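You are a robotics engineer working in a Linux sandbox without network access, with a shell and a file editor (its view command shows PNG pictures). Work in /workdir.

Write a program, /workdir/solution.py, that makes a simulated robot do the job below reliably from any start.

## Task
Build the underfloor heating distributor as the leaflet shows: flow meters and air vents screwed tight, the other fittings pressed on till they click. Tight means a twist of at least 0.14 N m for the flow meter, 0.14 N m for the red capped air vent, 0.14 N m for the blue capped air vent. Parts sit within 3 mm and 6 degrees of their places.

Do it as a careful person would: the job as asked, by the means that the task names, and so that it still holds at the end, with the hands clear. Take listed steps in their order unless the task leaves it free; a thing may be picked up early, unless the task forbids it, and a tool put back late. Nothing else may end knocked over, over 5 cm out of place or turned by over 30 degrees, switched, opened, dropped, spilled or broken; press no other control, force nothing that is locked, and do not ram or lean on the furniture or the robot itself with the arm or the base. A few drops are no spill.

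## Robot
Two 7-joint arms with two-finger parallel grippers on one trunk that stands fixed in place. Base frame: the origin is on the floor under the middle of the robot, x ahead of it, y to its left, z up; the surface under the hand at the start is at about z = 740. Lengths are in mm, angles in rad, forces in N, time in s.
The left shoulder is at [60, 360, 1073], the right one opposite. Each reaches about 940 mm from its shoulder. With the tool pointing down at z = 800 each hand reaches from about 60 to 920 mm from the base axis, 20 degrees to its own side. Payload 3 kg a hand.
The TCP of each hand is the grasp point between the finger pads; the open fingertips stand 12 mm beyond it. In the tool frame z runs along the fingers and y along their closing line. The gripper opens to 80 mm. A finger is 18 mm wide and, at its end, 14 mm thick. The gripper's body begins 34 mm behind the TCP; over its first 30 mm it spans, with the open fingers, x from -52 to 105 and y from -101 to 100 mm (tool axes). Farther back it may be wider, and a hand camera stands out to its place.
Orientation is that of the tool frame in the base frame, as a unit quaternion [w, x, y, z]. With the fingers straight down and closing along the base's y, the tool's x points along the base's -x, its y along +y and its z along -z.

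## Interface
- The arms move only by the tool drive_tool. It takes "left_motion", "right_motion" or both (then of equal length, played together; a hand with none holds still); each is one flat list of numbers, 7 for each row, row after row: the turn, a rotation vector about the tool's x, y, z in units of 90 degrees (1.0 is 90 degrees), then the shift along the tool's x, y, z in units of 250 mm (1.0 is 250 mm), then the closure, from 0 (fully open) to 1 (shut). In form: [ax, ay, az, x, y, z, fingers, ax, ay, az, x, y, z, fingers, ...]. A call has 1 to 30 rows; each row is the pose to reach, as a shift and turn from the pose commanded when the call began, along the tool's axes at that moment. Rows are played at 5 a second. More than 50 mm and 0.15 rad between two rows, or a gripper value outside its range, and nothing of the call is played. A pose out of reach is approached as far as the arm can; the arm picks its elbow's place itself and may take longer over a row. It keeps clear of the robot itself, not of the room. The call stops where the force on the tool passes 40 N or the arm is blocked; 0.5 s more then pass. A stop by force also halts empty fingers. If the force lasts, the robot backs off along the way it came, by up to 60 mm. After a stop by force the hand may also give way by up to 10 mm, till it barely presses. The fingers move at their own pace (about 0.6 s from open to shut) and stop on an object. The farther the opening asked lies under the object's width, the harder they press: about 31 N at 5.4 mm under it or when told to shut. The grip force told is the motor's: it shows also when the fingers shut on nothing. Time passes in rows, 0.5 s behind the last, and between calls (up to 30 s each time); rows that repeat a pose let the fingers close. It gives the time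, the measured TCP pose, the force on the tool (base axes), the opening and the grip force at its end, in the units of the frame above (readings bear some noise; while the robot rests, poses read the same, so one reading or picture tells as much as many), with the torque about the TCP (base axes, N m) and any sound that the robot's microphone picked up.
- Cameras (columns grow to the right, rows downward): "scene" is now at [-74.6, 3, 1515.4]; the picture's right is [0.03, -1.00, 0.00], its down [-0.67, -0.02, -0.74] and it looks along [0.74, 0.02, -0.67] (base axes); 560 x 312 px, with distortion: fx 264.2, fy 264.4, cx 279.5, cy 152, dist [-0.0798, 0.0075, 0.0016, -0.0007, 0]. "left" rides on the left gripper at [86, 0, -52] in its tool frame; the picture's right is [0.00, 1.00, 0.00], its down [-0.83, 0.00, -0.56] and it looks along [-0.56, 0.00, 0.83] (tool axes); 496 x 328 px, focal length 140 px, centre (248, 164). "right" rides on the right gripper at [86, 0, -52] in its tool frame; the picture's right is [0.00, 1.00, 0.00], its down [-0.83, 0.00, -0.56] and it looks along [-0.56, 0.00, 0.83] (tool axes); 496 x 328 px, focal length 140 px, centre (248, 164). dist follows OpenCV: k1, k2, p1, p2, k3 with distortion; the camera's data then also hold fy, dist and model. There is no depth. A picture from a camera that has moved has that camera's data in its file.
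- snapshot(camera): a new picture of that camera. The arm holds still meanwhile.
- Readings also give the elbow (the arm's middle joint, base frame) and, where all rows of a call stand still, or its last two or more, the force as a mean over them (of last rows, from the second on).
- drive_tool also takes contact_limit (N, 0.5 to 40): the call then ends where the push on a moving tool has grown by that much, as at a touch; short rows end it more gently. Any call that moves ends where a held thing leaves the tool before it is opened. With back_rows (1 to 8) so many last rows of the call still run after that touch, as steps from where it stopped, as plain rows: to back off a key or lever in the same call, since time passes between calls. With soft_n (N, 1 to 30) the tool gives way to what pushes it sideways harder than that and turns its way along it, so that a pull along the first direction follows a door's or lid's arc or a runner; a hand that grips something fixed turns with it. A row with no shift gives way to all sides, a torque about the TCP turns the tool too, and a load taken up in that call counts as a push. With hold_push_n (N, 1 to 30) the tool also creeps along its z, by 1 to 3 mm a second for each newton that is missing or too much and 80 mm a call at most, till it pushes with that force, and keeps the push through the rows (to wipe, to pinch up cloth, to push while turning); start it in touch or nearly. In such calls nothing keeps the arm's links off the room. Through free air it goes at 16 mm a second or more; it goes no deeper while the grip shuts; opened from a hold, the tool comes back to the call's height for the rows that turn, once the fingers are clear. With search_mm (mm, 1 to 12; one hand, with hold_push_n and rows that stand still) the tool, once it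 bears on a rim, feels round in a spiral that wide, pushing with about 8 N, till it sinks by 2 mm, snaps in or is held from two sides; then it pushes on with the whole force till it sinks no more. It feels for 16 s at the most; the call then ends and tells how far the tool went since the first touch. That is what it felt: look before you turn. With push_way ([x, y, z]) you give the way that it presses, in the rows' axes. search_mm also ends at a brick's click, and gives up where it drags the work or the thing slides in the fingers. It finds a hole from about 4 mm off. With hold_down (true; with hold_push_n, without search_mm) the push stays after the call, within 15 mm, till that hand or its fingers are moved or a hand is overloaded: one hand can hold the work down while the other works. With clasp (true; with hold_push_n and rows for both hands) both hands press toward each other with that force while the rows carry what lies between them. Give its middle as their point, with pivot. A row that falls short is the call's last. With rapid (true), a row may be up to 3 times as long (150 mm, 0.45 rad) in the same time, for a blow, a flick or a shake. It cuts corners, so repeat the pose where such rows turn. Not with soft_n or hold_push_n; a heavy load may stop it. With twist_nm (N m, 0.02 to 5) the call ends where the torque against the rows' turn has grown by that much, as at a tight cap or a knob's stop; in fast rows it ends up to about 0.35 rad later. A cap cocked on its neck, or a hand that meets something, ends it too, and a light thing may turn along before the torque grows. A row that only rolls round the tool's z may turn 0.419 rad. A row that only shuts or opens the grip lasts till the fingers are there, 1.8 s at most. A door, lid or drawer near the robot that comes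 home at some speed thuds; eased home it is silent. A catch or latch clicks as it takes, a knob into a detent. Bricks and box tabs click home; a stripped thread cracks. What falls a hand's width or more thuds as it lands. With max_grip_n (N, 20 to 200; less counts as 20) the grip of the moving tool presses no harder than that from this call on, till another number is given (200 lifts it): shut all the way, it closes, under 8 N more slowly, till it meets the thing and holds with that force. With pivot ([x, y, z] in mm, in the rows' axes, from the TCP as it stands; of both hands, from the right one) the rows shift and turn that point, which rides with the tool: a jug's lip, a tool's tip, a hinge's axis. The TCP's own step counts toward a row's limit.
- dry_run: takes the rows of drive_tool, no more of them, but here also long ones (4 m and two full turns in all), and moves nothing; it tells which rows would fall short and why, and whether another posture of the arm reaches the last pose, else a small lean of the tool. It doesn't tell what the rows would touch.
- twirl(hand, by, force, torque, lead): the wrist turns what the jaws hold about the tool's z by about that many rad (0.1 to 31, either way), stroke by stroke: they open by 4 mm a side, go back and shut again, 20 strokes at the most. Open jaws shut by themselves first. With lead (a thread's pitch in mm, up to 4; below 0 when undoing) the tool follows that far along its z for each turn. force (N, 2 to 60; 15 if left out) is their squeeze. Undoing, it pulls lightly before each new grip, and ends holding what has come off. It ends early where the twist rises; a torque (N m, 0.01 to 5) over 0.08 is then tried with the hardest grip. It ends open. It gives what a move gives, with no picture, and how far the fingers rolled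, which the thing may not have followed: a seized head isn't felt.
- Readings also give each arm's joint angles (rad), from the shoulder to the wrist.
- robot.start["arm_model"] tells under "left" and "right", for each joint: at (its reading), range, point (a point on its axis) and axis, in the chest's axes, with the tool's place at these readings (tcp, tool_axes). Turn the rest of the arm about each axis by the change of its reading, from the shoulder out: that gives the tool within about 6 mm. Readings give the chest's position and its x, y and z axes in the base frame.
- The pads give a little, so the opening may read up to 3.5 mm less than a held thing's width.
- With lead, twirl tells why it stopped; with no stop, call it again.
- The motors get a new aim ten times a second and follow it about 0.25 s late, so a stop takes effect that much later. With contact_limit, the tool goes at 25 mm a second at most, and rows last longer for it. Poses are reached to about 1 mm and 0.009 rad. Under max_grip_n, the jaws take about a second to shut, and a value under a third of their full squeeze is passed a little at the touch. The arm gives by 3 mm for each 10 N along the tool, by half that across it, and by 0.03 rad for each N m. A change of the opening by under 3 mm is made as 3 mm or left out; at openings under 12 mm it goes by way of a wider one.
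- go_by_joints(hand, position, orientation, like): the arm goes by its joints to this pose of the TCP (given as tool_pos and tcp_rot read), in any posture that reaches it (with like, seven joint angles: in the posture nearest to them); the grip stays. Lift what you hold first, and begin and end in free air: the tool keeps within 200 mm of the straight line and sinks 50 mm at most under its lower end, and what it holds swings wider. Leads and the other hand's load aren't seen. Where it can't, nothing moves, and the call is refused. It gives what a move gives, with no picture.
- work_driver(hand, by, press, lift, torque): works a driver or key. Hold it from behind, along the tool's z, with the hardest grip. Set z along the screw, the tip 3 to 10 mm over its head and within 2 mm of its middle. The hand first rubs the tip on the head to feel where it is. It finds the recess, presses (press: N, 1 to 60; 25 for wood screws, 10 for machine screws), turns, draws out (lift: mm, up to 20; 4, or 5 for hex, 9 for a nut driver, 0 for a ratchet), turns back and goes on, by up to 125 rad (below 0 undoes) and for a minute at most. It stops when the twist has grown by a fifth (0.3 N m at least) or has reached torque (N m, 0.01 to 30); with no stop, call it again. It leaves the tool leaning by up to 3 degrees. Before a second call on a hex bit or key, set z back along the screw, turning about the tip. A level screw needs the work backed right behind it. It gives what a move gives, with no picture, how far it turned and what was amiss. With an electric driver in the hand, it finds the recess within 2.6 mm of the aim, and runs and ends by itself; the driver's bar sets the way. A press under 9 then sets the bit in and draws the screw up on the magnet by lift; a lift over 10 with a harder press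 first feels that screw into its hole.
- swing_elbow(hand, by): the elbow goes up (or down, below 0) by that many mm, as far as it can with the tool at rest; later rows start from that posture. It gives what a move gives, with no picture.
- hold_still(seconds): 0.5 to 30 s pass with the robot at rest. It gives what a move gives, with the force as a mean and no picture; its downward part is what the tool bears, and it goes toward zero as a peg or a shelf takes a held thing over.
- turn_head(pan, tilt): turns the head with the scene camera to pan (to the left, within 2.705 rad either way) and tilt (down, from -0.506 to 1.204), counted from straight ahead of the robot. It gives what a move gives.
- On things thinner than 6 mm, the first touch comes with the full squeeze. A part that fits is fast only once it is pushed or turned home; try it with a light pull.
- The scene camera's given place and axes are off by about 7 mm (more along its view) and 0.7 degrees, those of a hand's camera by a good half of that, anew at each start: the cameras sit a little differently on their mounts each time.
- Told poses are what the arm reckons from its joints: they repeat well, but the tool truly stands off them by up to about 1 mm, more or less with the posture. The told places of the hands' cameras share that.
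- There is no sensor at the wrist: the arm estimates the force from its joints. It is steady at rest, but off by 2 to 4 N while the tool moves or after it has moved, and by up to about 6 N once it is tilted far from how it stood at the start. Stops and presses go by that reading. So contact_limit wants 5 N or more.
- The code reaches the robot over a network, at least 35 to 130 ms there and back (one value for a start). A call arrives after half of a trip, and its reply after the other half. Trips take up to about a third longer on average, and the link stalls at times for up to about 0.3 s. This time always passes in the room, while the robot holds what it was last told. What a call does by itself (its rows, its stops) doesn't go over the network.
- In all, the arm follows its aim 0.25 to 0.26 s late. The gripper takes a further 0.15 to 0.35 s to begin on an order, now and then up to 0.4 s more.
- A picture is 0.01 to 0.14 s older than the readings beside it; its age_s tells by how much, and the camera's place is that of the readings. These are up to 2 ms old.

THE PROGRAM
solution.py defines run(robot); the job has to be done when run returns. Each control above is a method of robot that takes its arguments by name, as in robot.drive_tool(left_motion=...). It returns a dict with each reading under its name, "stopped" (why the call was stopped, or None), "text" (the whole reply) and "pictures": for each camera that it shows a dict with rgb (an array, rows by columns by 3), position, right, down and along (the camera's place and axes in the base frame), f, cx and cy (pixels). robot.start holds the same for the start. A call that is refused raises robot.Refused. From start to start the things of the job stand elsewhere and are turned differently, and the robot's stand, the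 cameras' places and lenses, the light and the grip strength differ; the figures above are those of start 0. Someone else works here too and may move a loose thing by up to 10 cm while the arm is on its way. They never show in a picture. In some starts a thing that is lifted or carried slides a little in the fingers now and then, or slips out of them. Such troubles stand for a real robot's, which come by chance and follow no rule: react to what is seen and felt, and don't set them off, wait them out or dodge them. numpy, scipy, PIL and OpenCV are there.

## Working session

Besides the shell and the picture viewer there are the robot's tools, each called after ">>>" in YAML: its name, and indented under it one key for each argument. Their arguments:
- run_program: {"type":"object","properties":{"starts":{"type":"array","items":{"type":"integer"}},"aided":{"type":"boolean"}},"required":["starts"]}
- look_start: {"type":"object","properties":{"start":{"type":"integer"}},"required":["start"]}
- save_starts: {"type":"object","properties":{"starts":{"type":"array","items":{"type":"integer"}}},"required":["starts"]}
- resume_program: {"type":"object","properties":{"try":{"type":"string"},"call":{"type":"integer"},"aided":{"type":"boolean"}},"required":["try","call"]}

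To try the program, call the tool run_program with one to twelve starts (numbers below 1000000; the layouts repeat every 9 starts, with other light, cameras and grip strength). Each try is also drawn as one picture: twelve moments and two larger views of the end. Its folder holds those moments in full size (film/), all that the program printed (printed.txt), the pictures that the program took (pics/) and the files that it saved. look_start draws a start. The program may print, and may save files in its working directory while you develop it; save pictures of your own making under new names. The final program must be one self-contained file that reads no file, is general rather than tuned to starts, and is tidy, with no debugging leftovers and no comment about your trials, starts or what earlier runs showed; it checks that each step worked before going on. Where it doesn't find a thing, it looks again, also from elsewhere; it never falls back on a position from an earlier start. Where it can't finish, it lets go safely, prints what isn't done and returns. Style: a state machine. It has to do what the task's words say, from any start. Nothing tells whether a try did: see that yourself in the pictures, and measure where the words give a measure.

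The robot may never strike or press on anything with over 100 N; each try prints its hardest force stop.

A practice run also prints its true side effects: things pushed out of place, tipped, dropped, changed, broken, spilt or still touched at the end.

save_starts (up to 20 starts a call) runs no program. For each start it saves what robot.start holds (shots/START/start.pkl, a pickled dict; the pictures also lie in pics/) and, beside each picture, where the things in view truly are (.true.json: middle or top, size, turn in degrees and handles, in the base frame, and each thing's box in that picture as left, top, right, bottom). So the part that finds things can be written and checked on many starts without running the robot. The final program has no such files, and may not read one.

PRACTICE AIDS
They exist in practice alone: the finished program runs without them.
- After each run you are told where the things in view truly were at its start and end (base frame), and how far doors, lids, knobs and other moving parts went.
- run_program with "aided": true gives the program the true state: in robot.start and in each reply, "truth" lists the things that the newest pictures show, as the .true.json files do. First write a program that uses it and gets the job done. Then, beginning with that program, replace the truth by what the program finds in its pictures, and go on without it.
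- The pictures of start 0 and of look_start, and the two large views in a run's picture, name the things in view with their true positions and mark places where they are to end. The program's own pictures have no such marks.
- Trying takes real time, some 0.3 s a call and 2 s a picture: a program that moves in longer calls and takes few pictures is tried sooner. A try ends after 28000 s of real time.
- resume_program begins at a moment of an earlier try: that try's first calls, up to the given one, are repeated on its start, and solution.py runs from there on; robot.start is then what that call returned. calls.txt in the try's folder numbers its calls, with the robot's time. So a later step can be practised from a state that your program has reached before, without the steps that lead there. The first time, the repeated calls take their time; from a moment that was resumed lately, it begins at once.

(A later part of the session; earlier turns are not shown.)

```bash
cd /workdir; ls; ls dev dev/src runs | head -120; wc -l dev/src/*.py
```

```text
__pycache__
dev
pics
runs
shots
solution.py
start0
v
dev:
barp.pk
bars.py
build.sh
cal0.py
cal5.pkl
cal_run5.pkl
colours.pk
crop.py
debug.py
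dims.py
e1.py
e10.py
e11.py
e12.py
e2.py
e3.py
e4.py
e5.py
e6.py
e7.py
e8.py
e9.py
ed.py
geo.py
lg.py
lib0.py
lib1.py
lib2.py
load.py
offs.py
pk.py
proto.py
protolib.py
rises.py
screws.py
sets.py
show.py
slips.py
src
src_026
src_027
t1.py
t10.py
t11.py
t12.py
t13.py
t14.py
t15.py
t16.py
t17.py
t18.py
t19.py
t2.py
t20.py
t21.py
t22.py
t23.py
t24.py
t25.py
t26.py
t27.py
t3.py
t4.py
t5.py
t6.py
t7.py
t8.py
t9.py

dev/src:
00_head.py
10_shapes.py
20_camera.py
30_fit.py
35_world.py
40_plan.py
50_hand.py
60_machine.py

runs:
002_start1
003_start0
004_start0
005_start0
006_start0
007_start0
008_start0
009_start0
010_start0
011_start0
012_start0
013_start0
014_start0
015_start0
016_start0
017_start0
018_start0
019_start0
020_start1
020_start2
021_start1
022_start10
022_start3
022_start4
022_start5
022_start6
022_start7
022_start8
022_start9
023_start0
024_start10
024_start8
024_start9
025_start0
026_start0
026_start1
026_start2
026_start3
026_start4
  106 dev/src/00_head.py
  200 dev/src/10_shapes.py
  149 dev/src/20_camera.py
  183 dev/src/30_fit.py
  166 dev/src/35_world.py
  265 dev/src/40_plan.py
  105 dev/src/50_hand.py
  483 dev/src/60_machine.py
 1657 total
```

```bash
cd /workdir; cat dev/src/00_head.py dev/src/10_shapes.py dev/src/20_camera.py
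```

```text
"""Builds the underfloor heating distributor in the order of its leaflet.

Lengths are in mm, angles in degrees unless noted, and places are in the robot's base frame.
"""
from dataclasses import dataclass
from enum import Enum
from functools import cached_property, lru_cache

import cv2
import numpy as np
from scipy.optimize import least_squares
from scipy.spatial.transform import Rotation

# ---------------------------------------------------------------- geometry

UP = np.array([0.0, 0.0, 1.0])
DOWN = np.diag([-1.0, 1.0, -1.0])       # fingers down, closing along the base's y
SIGN = {"left": 1, "right": -1}


def vec(*values):
    return np.array(values, float)


def unit(vectors):
    return vectors / np.linalg.norm(vectors, axis=-1, keepdims=True)


def turn(axes, angles):
    return Rotation.from_euler(axes, angles, degrees=True).as_matrix()


def tool(yaw, lean=0.0, roll=0.0):
    """Orientation of a tool that points down, rolled, leaning forward and then yawed."""
    return turn("ZYX", [yaw, -lean, roll]) @ DOWN


def heading(rots):
    """The yaw of tools: where their cameras look."""
    return np.degrees(np.arctan2(-rots[..., 1, 0], -rots[..., 0, 0]))


def about(axes):
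    """Turns about these axes, by as many degrees as they are long."""
    return Rotation.from_rotvec(axes, degrees=True).as_matrix()


def between(rot, other):
    return float(np.degrees(Rotation.from_matrix(rot.T @ other).magnitude()))


def swing(start, goal):
    """The least turn that takes one direction into another."""
    axis = np.cross(start, goal)
    return about(unit(axis + 1e-12) * np.degrees(np.arctan2(np.linalg.norm(axis), start @ goal)))


def wrap(angle, period=360.0):
    return (angle + period / 2) % period - period / 2


def ramp(values, zero, one):
    return np.clip((values - zero) / (one - zero), 0, 1)


def flat(point):
    return vec(point[0], point[1], 0.0)


def apart(a, b):
    return float(np.hypot(a[0] - b[0], a[1] - b[1]))


class Pose:
    def __init__(self, pos, rot):
        self.pos, self.rot = pos, rot

    def __matmul__(self, other):
        return Pose(self.place(other.pos), self.rot @ other.rot)

    @property
    def tilt(self):
        return float(np.degrees(np.arccos(np.clip(self.rot[2, 2], -1, 1))))

    @property
    def yaw(self):
        return float(np.degrees(np.arctan2(self.rot[1, 0], self.rot[0, 0])))

    def place(self, points):
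        return self.pos + points @ self.rot.T

    def inverse(self):
        return Pose(-self.pos @ self.rot, self.rot.T)

    def shifted(self, shift):
        return Pose(self.pos + shift, self.rot)

    def turned(self, rot, pivot):
        return Pose(pivot + rot @ (self.pos - pivot), rot @ self.rot)

    def at_height(self, z):
        return Pose(flat(self.pos) + z * UP, self.rot)


class Trouble(Exception):
    """A step did not go as planned."""


# ---------------------------------------------------------------- shapes of the things

RED, BLUE, WHITE, BLACK, BRASS, GREY, WOOD = range(7)      # the last two are not told apart in pictures


class Solid:
    """A convex piece of one colour between two rings of corners."""

    def __init__(self, low, high, colour):
        n = len(low)
        self.colour, self.corners = colour, np.vstack([low, high])
        this, following = np.arange(n), (np.arange(n) + 1) % n
        faces = np.vstack([np.c_[this, following, this + n], [0, 1, 2], [n, n + 1, n + 2]])
        a, b, c = self.corners[faces.T]
        normals = unit(np.cross(b - a, c - a))
        self.normals = normals * np.sign(np.sum(normals * (a - self.corners.mean(0)), 1))[:, None]
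        self.levels = np.sum(self.normals * a, 1)
        # Each edge: its two corners and the two faces that meet in it.
        self.edges = np.vstack([np.c_[this, following, this, this * 0 + n],
                                np.c_[this + n, following + n, this, this * 0 + n + 1],
                                np.c_[following, following + n, this, following]])


def block(xs, ys, zs, colour):
    ring = vec(xs[0], ys[0], xs[1], ys[0], xs[1], ys[1], xs[0], ys[1]).reshape(4, 2)
    return Solid(*(np.c_[ring, np.full(4, z)] for z in zs), colour)


def drum(radii, zs, colour, x=0.0, y=0.0, sides=20):
    """An upright cylinder or, with two radii, a cone."""
    angles = np.arange(sides) * 2 * np.pi / sides
    return Solid(*(np.c_[x + r * np.cos(angles), y + r * np.sin(angles), np.full(sides, z)]
                   for r, z in zip(np.broadcast_to(radii, 2), zs)), colour)


class Shape:
    """A thing as a set of solids in its own frame, whose origin is the middle of its foot."""

    def __init__(self, *solids):
        self.solids = solids
        self.corners = np.vstack([s.corners for s in solids])
        self.colours = np.array([s.colour for s in solids])
        most = max(len(s.levels) for s in solids)
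        self.normals = np.float32([np.resize(s.normals, (most, 3)) for s in solids])
        self.levels = np.float32([np.resize(s.levels, most) for s in solids])
        self.middle = (self.corners.min(0) + self.corners.max(0)) / 2
        self.radius = np.linalg.norm(self.corners - self.middle, axis=1).max()

    def cast(self, origins, rays):
        """How far each ray goes till it meets a solid, and which one that is."""
        normals = self.normals.reshape(-1, 3).T
        shape = (-1, *self.levels.shape)
        rates = (np.float32(rays) @ normals).reshape(shape) + np.float32(1e-9)
        steps = (self.levels - (np.float32(origins) @ normals).reshape(shape)) / rates
        enter = np.where(rates < 0, steps, -np.inf).max(2)
        leave = np.where(rates > 0, steps, np.inf).min(2)
        depths = np.where((enter < leave) & (enter > 0), enter, np.inf)
        return depths.min(1), depths.argmin(1)

    @cached_property
    def frame(self):
        """Points along all edges."""
        points = np.vstack([np.linspace(*solid.corners[ends], int(np.ptp(solid.corners[ends], axis=0).max() / 6) + 2)
                            for solid in self.solids for ends in solid.edges[:, :2]])
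        return points[np.unique(np.round(points / 5), axis=0, return_index=True)[1]]

    @cached_property
    def skin(self):
        """Points spread over the open surface where its colour is known: places, normals and colours."""
        rng = np.random.default_rng(0)
        rays = unit(rng.normal(size=(4000, 3)))
        origins = rng.uniform(self.corners.min(0), self.corners.max(0), rays.shape) - 2.1 * self.radius * rays
        depths, which = self.cast(origins, rays)
        colours = np.where(np.isfinite(depths), self.colours[which], GREY)
        groups = [np.flatnonzero(colours == colour) for colour in range(GREY)]
        shares = np.sqrt([len(group) for group in groups])
        hit = np.concatenate([group[:int(140 * share / shares.sum())] for group, share in zip(groups, shares)])
        points, which = origins[hit] + depths[hit, None] * rays[hit], which[hit]
        face = (np.einsum("nfk,nk->nf", self.normals[which], points) - self.levels[which]).argmax(1)
        return np.float32(points), self.normals[which, face], colours[hit]


def prism(ring, ys, colour):
    """A piece along a bar, from the corners of its cross-section about the bar's axis."""
    return Solid(*(np.c_[ring[:, 0], np.full(len(ring), y), ring[:, 1] + 16] for y in ys), colour)


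def hexagon(radius):
    angles = np.radians(np.arange(30, 390, 60))
    return radius * np.c_[np.cos(angles), np.sin(angles)]


def bevelled(half, low, high, bevel=3.5):
    side = vec(half - bevel, low, half, low + bevel, half, high - bevel, half - bevel, high).reshape(4, 2)
    return np.vstack([side, side[::-1] * [-1, 1]])


BARS = ("red bar", "blue bar")
STUDS = (0.0, -48.0, 48.0)                      # places along a bar
VENT_STUD, DIAL_STUD, WHEEL_STEM = -130.0, 126.0, 172.0
BAR_TOP = 32.0
SEATS = {"red": vec(48, 0, 68), "blue": vec(-48, 0, 40)}
BRACKETS = (88.0, -88.0)
PINS = (22.4, -22.4)


def bar_shape(colour, stud):
    return Shape(
        prism(bevelled(16, -16, 16), (-148, 147.5), GREY), prism(bevelled(15, -16.5, 14.5), (148.5, 189.5), BRASS),
        prism(hexagon(15.9), (189.5, 204), BRASS), prism(hexagon(10.8), (-157.3, -148), BRASS),
        *(block((x, x + 0.3), (-66, 66), (7, 25), colour) for x in (-16.3, 16)),
        *(block((-20, 20), (y - 2, y + 2), (2, 29), GREY) for y in (-74, 74)),
        *(drum(13.2, (32, 32.3), colour, y=y) for y in STUDS),
        *(drum(stud, (32.3, 41), BRASS, y=y) for y in STUDS),
        *(drum(9.5, (-18, 0), GREY, y=y) for y in STUDS),
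        drum(4.3, (32, 40.3), BRASS, y=VENT_STUD), drum(4.5, (32, 39.7), BRASS, y=DIAL_STUD),
        drum(4, (30.5, 41.3), GREY, y=WHEEL_STEM))


def board_shape():
    solids = [block((-97, 97), (-124, 124), (0, 12), WOOD)]
    for y in BRACKETS:
        ys = (y - 10, y + 10)
        solids.append(block((-84, 84), ys, (12, 15), GREY))
        for colour, (x, _, z) in zip((RED, BLUE), SEATS.values()):
            solids += [block((x - 28, x + 28), ys, (15, z), GREY),
                       block((x - 28.3, x - 28), (y - 8, y + 8), (z - 15, z - 1), colour)]
            for pin in PINS:
                solids += [block((x + pin - 5.4, x + pin + 5.4), ys, (z, z + 32), BLACK),
                           drum(2.4, (z + 32, z + 41), GREY, x + pin, y, 8)]
    return Shape(*solids)


def vent_shape(colour):
    return Shape(drum(11.5, (0, 10.6), BRASS), drum(14.2, (10.6, 35), BRASS), drum((14.2, 6), (35, 40), BRASS),
                 drum(7.7, (40, 48.5), colour))


def thermometer_shape(colour):
    return Shape(drum(10, (0, 10.5), GREY), drum(16.6, (10.5, 22), colour), drum(14.1, (22, 22.4), WHITE))


def wheel_shape(colour):
    return Shape(drum(10, (0, 10), colour), drum(20, (10, 21.6), colour), drum(4.9, (21.6, 23.2), GREY))


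def finger_shape():
    """A finger in the tool's axes, from the middle of the grip at its pad."""
    def ring(ys, z):
        return vec(-10, ys[0], z, 10, ys[0], z, 10, ys[1], z, -10, ys[1], z).reshape(4, 3)
    return Shape(block((-9.5, 9.5), (0, 14.5), (-7, 12.5), GREY), Solid(ring((2, 16), -7), ring((12, 30), -36), GREY))


SHAPES = {
    "finger": finger_shape(),
    "board": board_shape(),
    "rest": Shape(block((-25, 25), (-125, 125), (0, 6), WOOD),
                  *(block((-25, 25), (y - 10, y + 10), (6, 26), WOOD) for y in (-112, 112))),
    "red bar": bar_shape(RED, 5.4), "blue bar": bar_shape(BLUE, 10.3),
    "clamp": Shape(block((-28, 28), (-10, 10), (0, 14), BLACK)),
    "flow meter": Shape(drum(12.7, (0, 13), BRASS), drum(10.3, (13, 21.5), RED), drum(7.3, (21.5, 56.3), WHITE),
                        drum(7.2, (56.3, 58.9), RED)),
    "actuator": Shape(drum(16, (0, 12), GREY), drum(19.6, (12, 43.6), WHITE),
                      drum((19.6, 12.2), (43.6, 48.4), WHITE), drum(9.2, (48.4, 50.8), BLUE)),
    "red vent": vent_shape(RED), "blue vent": vent_shape(BLUE),
    "red thermometer": thermometer_shape(RED), "blue thermometer": thermometer_shape(BLUE),
    "red wheel": wheel_shape(RED), "blue wheel": wheel_shape(BLUE),
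}


class Thing(Pose):
    def __init__(self, name, pose):
        super().__init__(pose.pos, pose.rot)
        self.name, self.shape, self.reliefs = name, SHAPES[name], {}

    @property
    def middle(self):
        return self.place(self.shape.middle)

    def put(self, pose):
        self.pos, self.rot, self.reliefs = pose.pos, pose.rot, {}

    def cast(self, origins, rays):
        return self.shape.cast((origins - self.pos) @ self.rot, rays @ self.rot)

    def relief(self, margin):
        """The height of its top, grown all round by a margin, on a grid of whole mm; and where that begins."""
        if not self.reliefs:
            corners = self.place(self.shape.corners)
            low, high = np.int32(corners.min(0)) - 1, np.int32(corners.max(0)) + 2
            grid = np.dstack(np.meshgrid(*map(np.arange, low[:2], high[:2]), high[2], indexing="ij"))
            depths = np.array([self.cast(row, vec(0.001, 0.002, -1)[None])[0] for row in grid])
            self.reliefs[0] = np.float32(np.maximum(high[2] - depths, 0)), low[:2]
        if margin not in self.reliefs:
            (heights, corner), wide = self.reliefs[0], int(margin)
            disc = np.uint8(np.hypot(*np.ogrid[-wide:wide + 1, -wide:wide + 1]) <= margin)
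            self.reliefs[margin] = cv2.dilate(np.pad(heights, wide), disc) + margin, corner - wide
        return self.reliefs[margin]


# ---------------------------------------------------------------- pictures

GRIPPER_ROW = 282


class View:
    """A picture of a hand's camera, with the place that it was taken from."""

    def __init__(self, picture, mount, fingers=()):
        self.fingers = list(fingers)
        self.rgb, self.focal = np.ascontiguousarray(picture["rgb"]), picture["f"]
        self.centre = vec(picture["cx"], picture["cy"]) - 0.5
        axes = np.c_[picture["right"], picture["down"], picture["along"]]
        self.told = vec(*picture["position"]), Rotation.from_matrix(axes).as_matrix()
        self.correct(mount)

    def correct(self, mount):
        """Applies the shift and twist by which the camera sits off its told place."""
        pos, rot = self.told
        self.pos = pos + rot @ mount[:3]
        self.rot = rot @ about(mount[3:])

    def project(self, points):
        """The pixels of these points, and their depths."""
        local = (points - self.pos) @ self.rot
        return local[..., :2] / np.maximum(local[..., 2:], 5.0) * self.focal + self.centre, local[..., 2]

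    def rays(self, pixels):
        plane = (pixels - self.centre) / self.focal
        return unit(np.concatenate([plane, np.ones_like(plane[..., :1])], -1) @ self.rot.T)

    def meet(self, pixels, height):
        rays = self.rays(pixels)
        return self.pos + rays * ((height - self.pos[2]) / rays[..., 2])[..., None]

    def within(self, pixels, border=2):
        """Whether pixels lie in the picture, off the gripper's body that fills its last rows."""
        return ((pixels > border) & (pixels < vec(self.rgb.shape[1] - 1, GRIPPER_ROW) - border)).all(-1)

    @cached_property
    def colours(self):
        """How much each pixel looks red, blue, white, black and brass. The gripper serves as white."""
        rgb = np.log(self.rgb + np.float32(4))
        chroma = rgb - np.median(rgb[GRIPPER_ROW + 20:, 100:-100:4], (0, 1))
        u, v = chroma[..., 0] - chroma[..., 1], chroma[..., 2] - chroma[..., 1]
        light = rgb.max(2) - np.median(rgb[:180:3, ::3].max(2))
        return np.array([ramp(u, 0.35, 0.65) * ramp(v, -0.7, -0.4), ramp(v - u, 0.35, 0.75),
                         ramp(abs(u - v), 0.26, 0.1) * ramp(light, -0.7, -0.35),
                         ramp(light + 1.2 * (u - v), -0.35, -0.95) * ramp(v - u, 0.6, 0.3) * ramp(light, -0.3, -0.6),
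                         ramp(v, -0.35, -0.6) * ramp(u, 0.75, 0.5), 0 * u, 0 * u], np.float32)

    def cover(self, things, colour):
        """Which pixels the pieces of one colour of these things fill."""
        mask = np.zeros(self.rgb.shape[:2], np.uint8)
        for thing in things:
            for solid in thing.shape.solids:
                if solid.colour == colour:
                    pixels, depths = self.project(thing.place(solid.corners))
                    if depths.max() > 5:
                        cv2.fillConvexPoly(mask, cv2.convexHull(np.int32(pixels * 8)), 1, shift=3)
        return cv2.dilate(mask, np.ones((5, 5))) > 0

    def behold(self, things, pixels):
        """The distance, colour and number of the solid that each pixel would show, of these things."""
        rays = self.rays(pixels)
        nearest, colours, solids = np.full(len(rays), np.inf), np.full(len(rays), WOOD), np.full(len(rays), -1)
        for number, thing in enumerate(things):
            aimed = np.flatnonzero(np.linalg.norm(np.cross(rays, thing.middle - self.pos), axis=1) < thing.shape.radius)
            if len(aimed):
                depths, which = thing.cast(self.pos, rays[aimed])
                nearer = depths < nearest[aimed]
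                aimed, which = aimed[nearer], which[nearer]
                nearest[aimed], colours[aimed] = depths[nearer], thing.shape.colours[which]
                solids[aimed] = which + 100 * number
        return nearest, colours, solids


def peak(patch):
    """Where the highest point of a 3 x 3 patch of samples lies, counted from its middle."""
    slope = vec(patch[2, 1] - patch[0, 1], patch[1, 2] - patch[1, 0]) / 2
    mixed = (patch[2, 2] + patch[0, 0] - patch[2, 0] - patch[0, 2]) / 4
    bend = np.diag([patch[2, 1] + patch[0, 1], patch[1, 2] + patch[1, 0]]) - 2 * patch[1, 1] * np.eye(2)
    return -np.linalg.lstsq(bend + mixed * (1 - np.eye(2)), slope, rcond=None)[0]


def table_map(view, grid):
    """The table's grain as seen from above, and the mm per pixel where it can be used."""
    pixels, depths = view.project(grid)
    u, v = np.float32(pixels).transpose(2, 0, 1)
    rgb = cv2.remap(view.rgb, u, v, cv2.INTER_CUBIC).astype(np.float32) + 8
    coarseness = 1 / (np.minimum(*(np.hypot(np.gradient(u, axis=k), np.gradient(v, axis=k)) for k in (0, 1))) + 1e-6)
    good = (depths > 20) & (u > 3) & (u < view.rgb.shape[1] - 4) & (v > 3) & (v < 200) & (coarseness < 3)
    red, green, blue = rgb.transpose(2, 0, 1)
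    things = (blue > 1.15 * red) | (green < 0.58 * red) | (rgb.max(2) < 60) | (blue < 0.33 * red)
    good &= cv2.dilate(np.uint8(things), np.ones((11, 11))) == 0
    grain = cv2.GaussianBlur(np.log(blue), (0, 0), 1.3) - cv2.GaussianBlur(np.log(blue), (0, 0), 6)
    return grain, np.where(cv2.erode(np.uint8(good), np.ones((33, 33))) > 0, coarseness, np.inf)


def table_marks(views, grid, slack, half=14):
    """Marks on the table that several views show, as rows of mark, view, pixel and weight."""
    grains, coarseness = map(np.array, zip(*(table_map(view, grid) for view in views)))
    sharpest = coarseness.argmin(0)
    strength = np.take_along_axis(np.array([cv2.cornerMinEigenVal(g, 15) for g in grains]), sharpest[None], 0)[0]
    strength[np.isfinite(coarseness).sum(0) < 2] = 0
    wide = half + slack
    strength[:wide], strength[-wide:], strength[:, :wide], strength[:, -wide:] = 0, 0, 0, 0
    spots = np.argwhere((strength == cv2.dilate(strength, np.ones((21, 21)))) & (strength > 0))
    rows = []
    for mark, (i, j) in enumerate(sorted(spots, key=lambda s: -strength[s[0], s[1]])[:150]):
        patch = grains[sharpest[i, j], i - half:i + half + 1, j - half:j + half + 1]
        sightings = []
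        for k in np.flatnonzero(np.isfinite(coarseness[:, i, j])):
            match = cv2.matchTemplate(grains[k, i - wide:i + wide + 1, j - wide:j + wide + 1], patch,
                                      cv2.TM_CCOEFF_NORMED)
            a, b = np.unravel_index(match.argmax(), match.shape)
            if match[a, b] > 0.75 and min(a, b) > 0 and max(a, b) < 2 * slack:
                shift = vec(a, b) - slack + np.clip(peak(match[a - 1:a + 2, b - 1:b + 2]), -1, 1)
                pixel = views[k].project(grid[i, j] + flat(shift))[0]
                sightings.append((mark, k, *pixel, 1 / (0.3 + 0.3 * coarseness[k, i, j])))
        if len(sightings) > 1:
            rows += sightings
    return np.array(rows).reshape(-1, 5)


def calibrate(views, table, rough):
    """The mount with which a camera's views agree on the table's marks; in the rough pass, also the table's height."""
    middle = np.mean([view.pos for view in views], 0).round()
    xs, ys = np.meshgrid(middle[0] + np.arange(-220, 280), middle[1] + np.arange(-300, 320), indexing="ij")
    rows = table_marks(views, np.dstack([xs, ys, np.full(xs.shape, table)]), 12 if rough else 4)
    if len(rows) < 60:
        raise Trouble("too few marks on the table to calibrate a camera")
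    marks, weights = np.unique(rows[:, 0], return_inverse=True)[1], rows[:, 4]

    def scatter(values):
        places = np.zeros((len(rows), 3))
        for k, view in enumerate(views):
            view.correct(values[:6])
            places[rows[:, 1] == k] = view.meet(rows[rows[:, 1] == k, 2:4], table + values[6:].sum())
        means = np.c_[[np.bincount(marks, places[:, k] * weights ** 2) for k in (0, 1)]].T
        means /= np.bincount(marks, weights ** 2)[:, None]
        return ((places[:, :2] - means[marks]) * weights[:, None]).ravel()

    best = least_squares(scatter, np.zeros(7 if rough else 6), loss="cauchy", f_scale=0.7).x
    if np.median(np.abs(scatter(best))) > 1:
        raise Trouble("the views of the table do not agree")
    return best[:6], table + best[6:].sum()
```

```bash
cd /workdir; cat dev/src/30_fit.py dev/src/35_world.py
```

```text
# ---------------------------------------------------------------- finding things in pictures

SLIDE, LIFT, SPIN, TIP = [0, 1], [2], [5], [3, 4]       # ways in which a thing may be off
FREE = SLIDE + LIFT + TIP + SPIN


def outline(thing, view, others, near=None):
    """Points on a thing's visible colour edges: places, pixels, outward ways, colours within and without."""
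    eye = (view.pos - thing.pos) @ thing.rot
    pieces = []
    for k, solid in enumerate(thing.shape.solids):
        front = solid.normals @ eye > solid.levels
        edges = solid.edges[front[solid.edges[:, 2]] != front[solid.edges[:, 3]]]
        a, b = solid.corners[edges[:, 0]], solid.corners[edges[:, 1]]
        counts = np.ceil(np.linalg.norm(b - a, axis=1) / 3).astype(int)
        edge = np.repeat(np.arange(len(a)), counts)
        share = (np.arange(len(edge)) - (np.cumsum(counts) - counts)[edge] + 0.5) / counts[edge]
        points = a[edge] + share[:, None] * (b - a)[edge]
        pieces.append(np.c_[points, points + 0.05 * unit(b - a)[edge],
                            points + 0.01 * (points - solid.corners.mean(0)), np.full(len(edge), k)])
    pieces = np.vstack(pieces)
    points, owner = thing.place(pieces[:, :3]), pieces[:, 9].astype(int)
    pixels, depths = view.project(points)
    keep = (depths > 15) & view.within(pixels, 4)
    if near is not None:
        keep &= np.linalg.norm(points - near[0], axis=1) < near[1]
    pieces, points, owner, pixels = pieces[keep], points[keep], owner[keep], pixels[keep]
    along, away = (view.project(thing.place(pieces[:, k:k + 3]))[0] - pixels for k in (3, 6))
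    ways = unit(along[:, ::-1] * [1, -1] + 1e-12)
    ways *= np.sign(np.sum(ways * away, 1))[:, None]
    scene = [thing, *others, *view.fingers]
    _, inner, solids = view.behold(scene, pixels - ways)
    behind, outer, _ = view.behold(scene, pixels + 1.2 * ways)
    keep = (solids == owner) & (behind > np.linalg.norm(points - view.pos, axis=1) - 4)
    keep &= (inner != outer) & (np.minimum(inner, outer) < GREY)
    return points[keep], pixels[keep], ways[keep], inner[keep], outer[keep]


def edge_offsets(view, pixels, ways, inner, outer, reach):
    """How far along their ways the picture's edges lie from these pixels; NaN where there is none."""
    steps = np.arange(-reach - 2, reach + 2.1, 0.5)
    u, v = np.float32(pixels[:, None] + steps[None, :, None] * ways[:, None]).transpose(2, 0, 1)
    rgb = cv2.remap(view.rgb, u, v, cv2.INTER_CUBIC, borderMode=cv2.BORDER_REPLICATE).astype(np.float32)
    looks = np.array([cv2.remap(colour, u, v, cv2.INTER_LINEAR) for colour in view.colours])
    index = np.arange(len(pixels))
    sides = looks[inner, index] - looks[outer, index]
    contrast = ramp(sides[:, :-6] - sides[:, 6:], 0.1, 0.5)
    response = np.linalg.norm(rgb[:, 4:-2] - rgb[:, 2:-4], axis=2) * contrast
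    best = response[:, 1:-1].argmax(1) + 1
    before, top, after = (response[index, best + k] for k in (-1, 0, 1))
    offsets = steps[best + 3] + 0.25 * (after - before) / np.maximum(2 * top - before - after, 1e-3)
    return np.where((top > 6) & (top >= before) & (top >= after), offsets, np.nan)


@dataclass
class Fit:
    """A thing's pose in pictures; how many points of its outline they should show, and the share that they do."""
    pose: Pose
    points: int
    share: float


def settle(thing, views, ways_off, others=(), near=None, reaches=(4, 2.5, 1.5)):
    """The pose near a thing's own in which its outline lies on the pictures' edges."""
    others = [t for t in others if t is not thing]
    pivot = thing.middle if near is None else near[0]
    basis = np.eye(6)[ways_off] if np.ndim(ways_off) == 1 else np.array(ways_off)
    for reach in reaches:
        slopes, offsets = [np.zeros((0, len(basis)))], [np.zeros(0)]
        for view in views:
            points, pixels, ways, inner, outer = outline(thing, view, others, near)
            if len(points):
                shifts = basis[:, None, :3] + np.cross(np.radians(basis[:, None, 3:]), points - pivot)
                slopes.append(np.sum((view.project(points + 0.1 * shifts)[0] - pixels) * ways, 2).T * 10)
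                offsets.append(edge_offsets(view, pixels, ways, inner, outer, reach))
        slopes, offsets = np.vstack(slopes), np.concatenate(offsets)
        found = np.isfinite(offsets)
        slopes, misses, step = slopes[found], offsets[found], np.zeros(len(basis))
        for scale in (reach, reach / 2, 0.7, 0.5, 0.5):
            weights = 1 / (1 + ((misses - slopes @ step) / scale) ** 2)
            step = np.linalg.solve(slopes.T * weights @ slopes + 0.3 * np.eye(len(basis)), slopes.T * weights @ misses)
        shift, twist = np.split(step @ basis, 2)
        thing = Thing(thing.name, thing.turned(about(twist), pivot).shifted(shift))
    return Fit(thing, len(offsets), np.sum(abs(misses - slopes @ step) < 1) / max(len(offsets), 1))


class Search:
    """Looks in some views for things that explain colours which the known things leave unexplained."""

    def __init__(self, views, known):
        self.views, self.known, self.rng = views, [], np.random.default_rng(0)
        self.votes = []
        for view in views:
            colours = view.colours.copy()
            for colour in (WHITE, BLACK):       # wide stretches of these are the room
                colours[colour] *= ramp(cv2.blur(colours[colour], (81, 81)), 0.7, 0.45)
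            votes = 2 * colours - 1
            votes[:, view.cover(view.fingers, GREY)] = 0
            self.votes.append(votes)
        self.explain(known)

    def explain(self, things):
        """Where known things are, their colours count for nothing and other colours may be hidden."""
        self.known += things
        for view, votes in zip(self.views, self.votes):
            for colour in range(WOOD):
                mask = view.cover(things, colour)
                votes[:, mask] = np.maximum(votes[:, mask], 0)
                for shown in (WHITE, BLACK) if colour == GREY else (colour,):
                    votes[shown, mask] = 0

    def likeness(self, shape, places, rots):
        """From -1 to 1: how well the views show a shape's colours in each of these poses."""
        points, normals, colours = shape.skin
        turned = np.float32(rots).transpose(0, 2, 1)
        points, normals = np.float32(places)[:, None] + points @ turned, normals @ turned
        total, weight = 0, 1
        for view, votes in zip(self.views, self.votes):
            sight = points - np.float32(view.pos)
            local = sight @ np.float32(view.rot)
            pixels = local[..., :2] * (view.focal / np.maximum(local[..., 2:], 5)) + np.float32(view.centre + 0.5)
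            seen = view.within(pixels) & (local[..., 2] > 15)
            facing = np.maximum(-np.einsum("hnk,hnk->hn", normals, sight), 0)
            nearness = np.minimum(250 / np.linalg.norm(sight[:, 0], axis=1), 1) ** 2
            weights = facing * seen * (nearness / (facing.sum(1) + 1e-3))[:, None]
            columns, rows = np.int32(pixels * seen[..., None]).transpose(2, 0, 1)
            total, weight = total + (weights * votes[colours, rows, columns]).sum(1), weight + weights.sum(1)
        return total / weight

    def guesses(self, shape, rots, floors):
        """Places where the shape, so turned and lying on such floors, would cover a pixel of its colour."""
        points, _, colours = shape.skin
        chosen, source = (self.rng.integers(count, size=len(rots)) for count in (len(points), len(self.views)))
        offsets = np.einsum("hij,hj->hi", rots, points[chosen])
        heights = floors - (rots[:, 2] @ shape.corners.T).min(1) + offsets[:, 2]
        places = np.full(offsets.shape, np.nan)
        for k, (view, votes) in enumerate(zip(self.views, self.votes)):
            for colour in set(colours):
                pixels = np.argwhere(votes[colour] > 0.3)[:, ::-1]
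                pixels = pixels[view.rays(pixels)[:, 2] < -0.2]
                mine = (source == k) & (colours[chosen] == colour)
                if len(pixels):
                    places[mine] = view.meet(self.rng.choice(pixels, mine.sum()), heights[mine]) - offsets[mine]
        return places

    def find(self, name, rots, floors, allowed, ways_off):
        """The best pose of a thing, grown from guesses with these turns, and its likeness."""
        shape = SHAPES[name]
        places = self.guesses(shape, rots, floors)
        kept = np.flatnonzero(allowed(places + rots @ shape.middle))[:1200 if len(ways_off) < 4 else 8000]
        if not len(kept):
            return None, -1.0
        places, rots = places[kept], rots[kept]
        scores = self.likeness(shape, places, rots)
        spread = np.zeros(6)
        spread[ways_off] = np.r_[np.ones(3), np.full(3, 80 / shape.radius)][ways_off]
        for size in (5, 3, 1.5) if len(ways_off) < 4 else (6, 5, 4, 3, 2, 1.5, 1):
            best = np.argsort(-scores)[:20 if len(ways_off) < 4 else 40]
            steps = self.rng.normal(size=(len(best), 20, 6)) * size * spread
            steps[:, 0] = 0
            steps, parents = steps.reshape(-1, 6), np.repeat(best, 20)
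            middles = places[parents] + rots[parents] @ shape.middle + steps[:, :3]
            rots = about(steps[:, 3:]) @ rots[parents]
            places = middles - rots @ shape.middle
            scores = self.likeness(shape, places, rots) - ~allowed(middles)
            if size > 2:            # each line of descent keeps its best, so that none is crowded out early
                winners = scores.reshape(-1, 20).argmax(1) + 20 * np.arange(len(best))
                places, rots, scores = places[winners], rots[winners], scores[winners]
        best = scores.argmax()
        return Thing(name, Pose(places[best], rots[best])), float(scores[best])

    def upright(self, name, floor, allowed, yaws=(0, 360)):
        rots = turn("z", self.rng.uniform(*yaws, size=(8000, 1)))
        return self.find(name, rots, floor, allowed, SLIDE + SPIN)

    def fallen(self, name, floors, allowed):
        if name in BARS:        # a bar may lie on any side, but neither steeply nor end for end
            rots = turn("ZXY", self.rng.normal(size=(30000, 3)) * [15, 6, 90])
        else:
            rots = Rotation.from_quat(self.rng.normal(size=(30000, 4))).as_matrix()
        return self.find(name, rots, self.rng.choice(floors, len(rots)), allowed, FREE)


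# ---------------------------------------------------------------- what stands where

@dataclass(frozen=True)
class Kind:
    width: float            # between the pads
    heights: tuple          # of the pads' middle over the foot; beyond the first two, for fallen parts alone
    entered: float          # a foot that stands no higher than this over its seat has found its stud
    screwed: bool = False
    round: bool = True
    rim: float = 10.0       # how high the foot stands where it has missed


KINDS = {
    "bar": Kind(32.0, (16,), 4.0, round=False, rim=BAR_TOP),
    "clamp": Kind(20.0, (13.5, 15, 7, 10), 5.5, round=False),
    "meter": Kind(14.6, (38, 43, 30), 7.3, screwed=True),
    "actuator": Kind(39.2, (32, 37, 25), 5.5),
    "vent": Kind(28.6, (27, 31, 22), 6.3, screwed=True),
    "thermometer": Kind(33.2, (15, 19, 8, 11), 7.4),
    "wheel": Kind(40.0, (15, 19, 8, 11), 6.0),
}
REST_HEIGHT, OUTLETS = 26.0, 18.0       # a bar's underside on its rest; how far its outlets hang down
WALL = 245.0                            # how far behind the board's middle the leaflet stands


def kind_of(thing):
    return KINDS[thing.name.split()[-1]]


def stands(thing):
    return thing.tilt < 4


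class Slot:
    """A place in the distributor, given in the frame of the board or bar that carries it."""

    def __init__(self, name, base, offset):
        self.name, self.base, self.offset, self.filled = name, base, Pose(offset, np.eye(3)), False
        self.part = Thing(name, self.seat)

    @property
    def seat(self):
        return self.base @ self.offset


def leaflet(board):
    """All slots, in the order in which they are filled."""
    bars = {colour: Slot(f"{colour} bar", board, SEATS[colour]) for colour in ("blue", "red")}

    def on_bar(colour, name, along):
        return Slot(name, bars[colour].part, vec(0, along, BAR_TOP))

    return [*bars.values(),
            *(Slot("clamp", board, SEATS[colour] + vec(0, y, BAR_TOP)) for y in BRACKETS for colour in SEATS),
            *(on_bar("red", "flow meter", y) for y in sorted(STUDS)),
            *(on_bar("blue", "actuator", y) for y in STUDS),
            *(on_bar(colour, f"{colour} vent", VENT_STUD) for colour in ("blue", "red")),
            *(on_bar(colour, f"{colour} thermometer", DIAL_STUD) for colour in ("red", "blue")),
            *(on_bar(colour, f"{colour} wheel", WHEEL_STEM) for colour in ("red", "blue"))]


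class Terrain:
    """The heights of some things, as seen from above."""
    CORNER, SIZE = np.array([0, -1200]), np.array([1400, 2400])

    def __init__(self, things):
        self.things, self.grids = things, {}

    def shortfall(self, points, margin):
        """By how much sets of points would have to rise to keep a margin from the things."""
        if margin not in self.grids:
            self.grids[margin] = np.zeros(self.SIZE, np.float32)
            for thing in self.things:
                heights, corner = thing.relief(margin)
                i, j = corner - self.CORNER
                window = self.grids[margin][i:i + heights.shape[0], j:j + heights.shape[1]]
                np.maximum(window, heights, out=window)
        cells = np.clip(np.int32(points[..., :2] - self.CORNER + 0.5), 0, self.SIZE - 1)
        return (self.grids[margin][cells[..., 0], cells[..., 1]] - points[..., 2]).max(-1)


class World:
    """What is known of the table and the things on it."""
    RARITY = ("bar", "actuator", "wheel", "thermometer", "vent", "meter", "clamp")      # plainest to see first

    def __init__(self, table):
        self.table, self.board = table, None
        self.rests, self.slots, self.loose, self.missing = [], [], [], []

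    @property
    def fixtures(self):
        return [self.board, *self.rests, *(slot.part for slot in self.slots if slot.filled)] if self.board else []

    @property
    def things(self):
        return self.fixtures + self.loose

    def terrain(self, without=None):
        return Terrain([thing for thing in self.things if thing is not without])

    def within(self, points):
        """Whether points lie in the space where the job's things can be."""
        x, y, z = points.T
        far = self.board.pos[0] + WALL if self.board else 1000
        return (x > 380) & (x < far) & (abs(y) < 750) & (z > self.table) & (z < self.table + 150)

    def lose(self, part):
        self.loose.remove(part)
        self.missing.append(part)

    def refit(self, thing, views, distance, **options):
        """A thing's pose in those views that are near enough; what stands is taken to stay upright."""
        views = [view for view in views if np.linalg.norm(view.pos - thing.middle) < distance + thing.shape.radius]
        if stands(thing):
            ways_off = SLIDE if thing.name != "board" and kind_of(thing).round else SLIDE + SPIN
        else:
            ways_off = FREE if len(views) > 1 else SLIDE + SPIN
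        return settle(thing, views, ways_off, self.things, **options)

    def review(self, views):
        """Corrects the poses of the loose parts that these views show well, or finds them missing."""
        for part in list(self.loose):
            fit = self.refit(part, views, 200)
            if fit.points > 15 and fit.share > 0.45:
                part.put(fit.pose)
            elif fit.points > 25 and fit.share < 0.2:
                self.lose(part)

    def find_board(self, views):
        guess, _ = Search(views, []).upright("board", self.table, self.within, (-25, 25))
        fit = guess and self.refit(guess, views, 300)
        if not fit or fit.share < 0.4:
            raise Trouble("the board is not to be seen")
        self.board = Thing("board", fit.pose)
        self.slots = leaflet(self.board)
        self.missing = [Thing(slot.name, slot.seat) for slot in self.slots]

    def find_missing(self, views):
        search = Search(views, self.things)
        for part in sorted(self.missing, key=lambda part: self.RARITY.index(part.name.split()[-1])):
            fits = self.standing_fits(part.name, search)
            if not any(fit.share > 0.55 for fit in fits):
                fits += self.fallen_fits(part.name, search)
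            best = max(fits, key=lambda fit: fit.share, default=None)
            if best and best.share > 0.42:
                part.put(best.pose)
                self.missing.remove(part)
                self.loose.append(part)
                search.explain([part])
                if part.name in BARS and len(self.rests) < len(BARS):
                    self.rests.append(Thing("rest", part.at_height(self.table)))

    def standing_fits(self, name, search):
        if name in BARS:
            guesses = [search.upright(name, self.table + REST_HEIGHT - OUTLETS, self.within, (-25, 25))]
        else:
            guesses = [search.upright(name, self.table, self.within)]
        fits = [self.refit(guess, search.views, 350) for guess, likeness in guesses if likeness > -0.1]
        return [fit for fit in fits if fit.points > 15]

    def fallen_fits(self, name, search):
        guess, likeness = search.fallen(name, (self.table, self.table, self.table + 12), self.within)
        fits = [self.refit(guess, search.views, 350, reaches=(4, 3, 2.5, 2, 1.5, 1.5))] if likeness > 0 else []
        return [fit for fit in fits if fit.points > 15]
```

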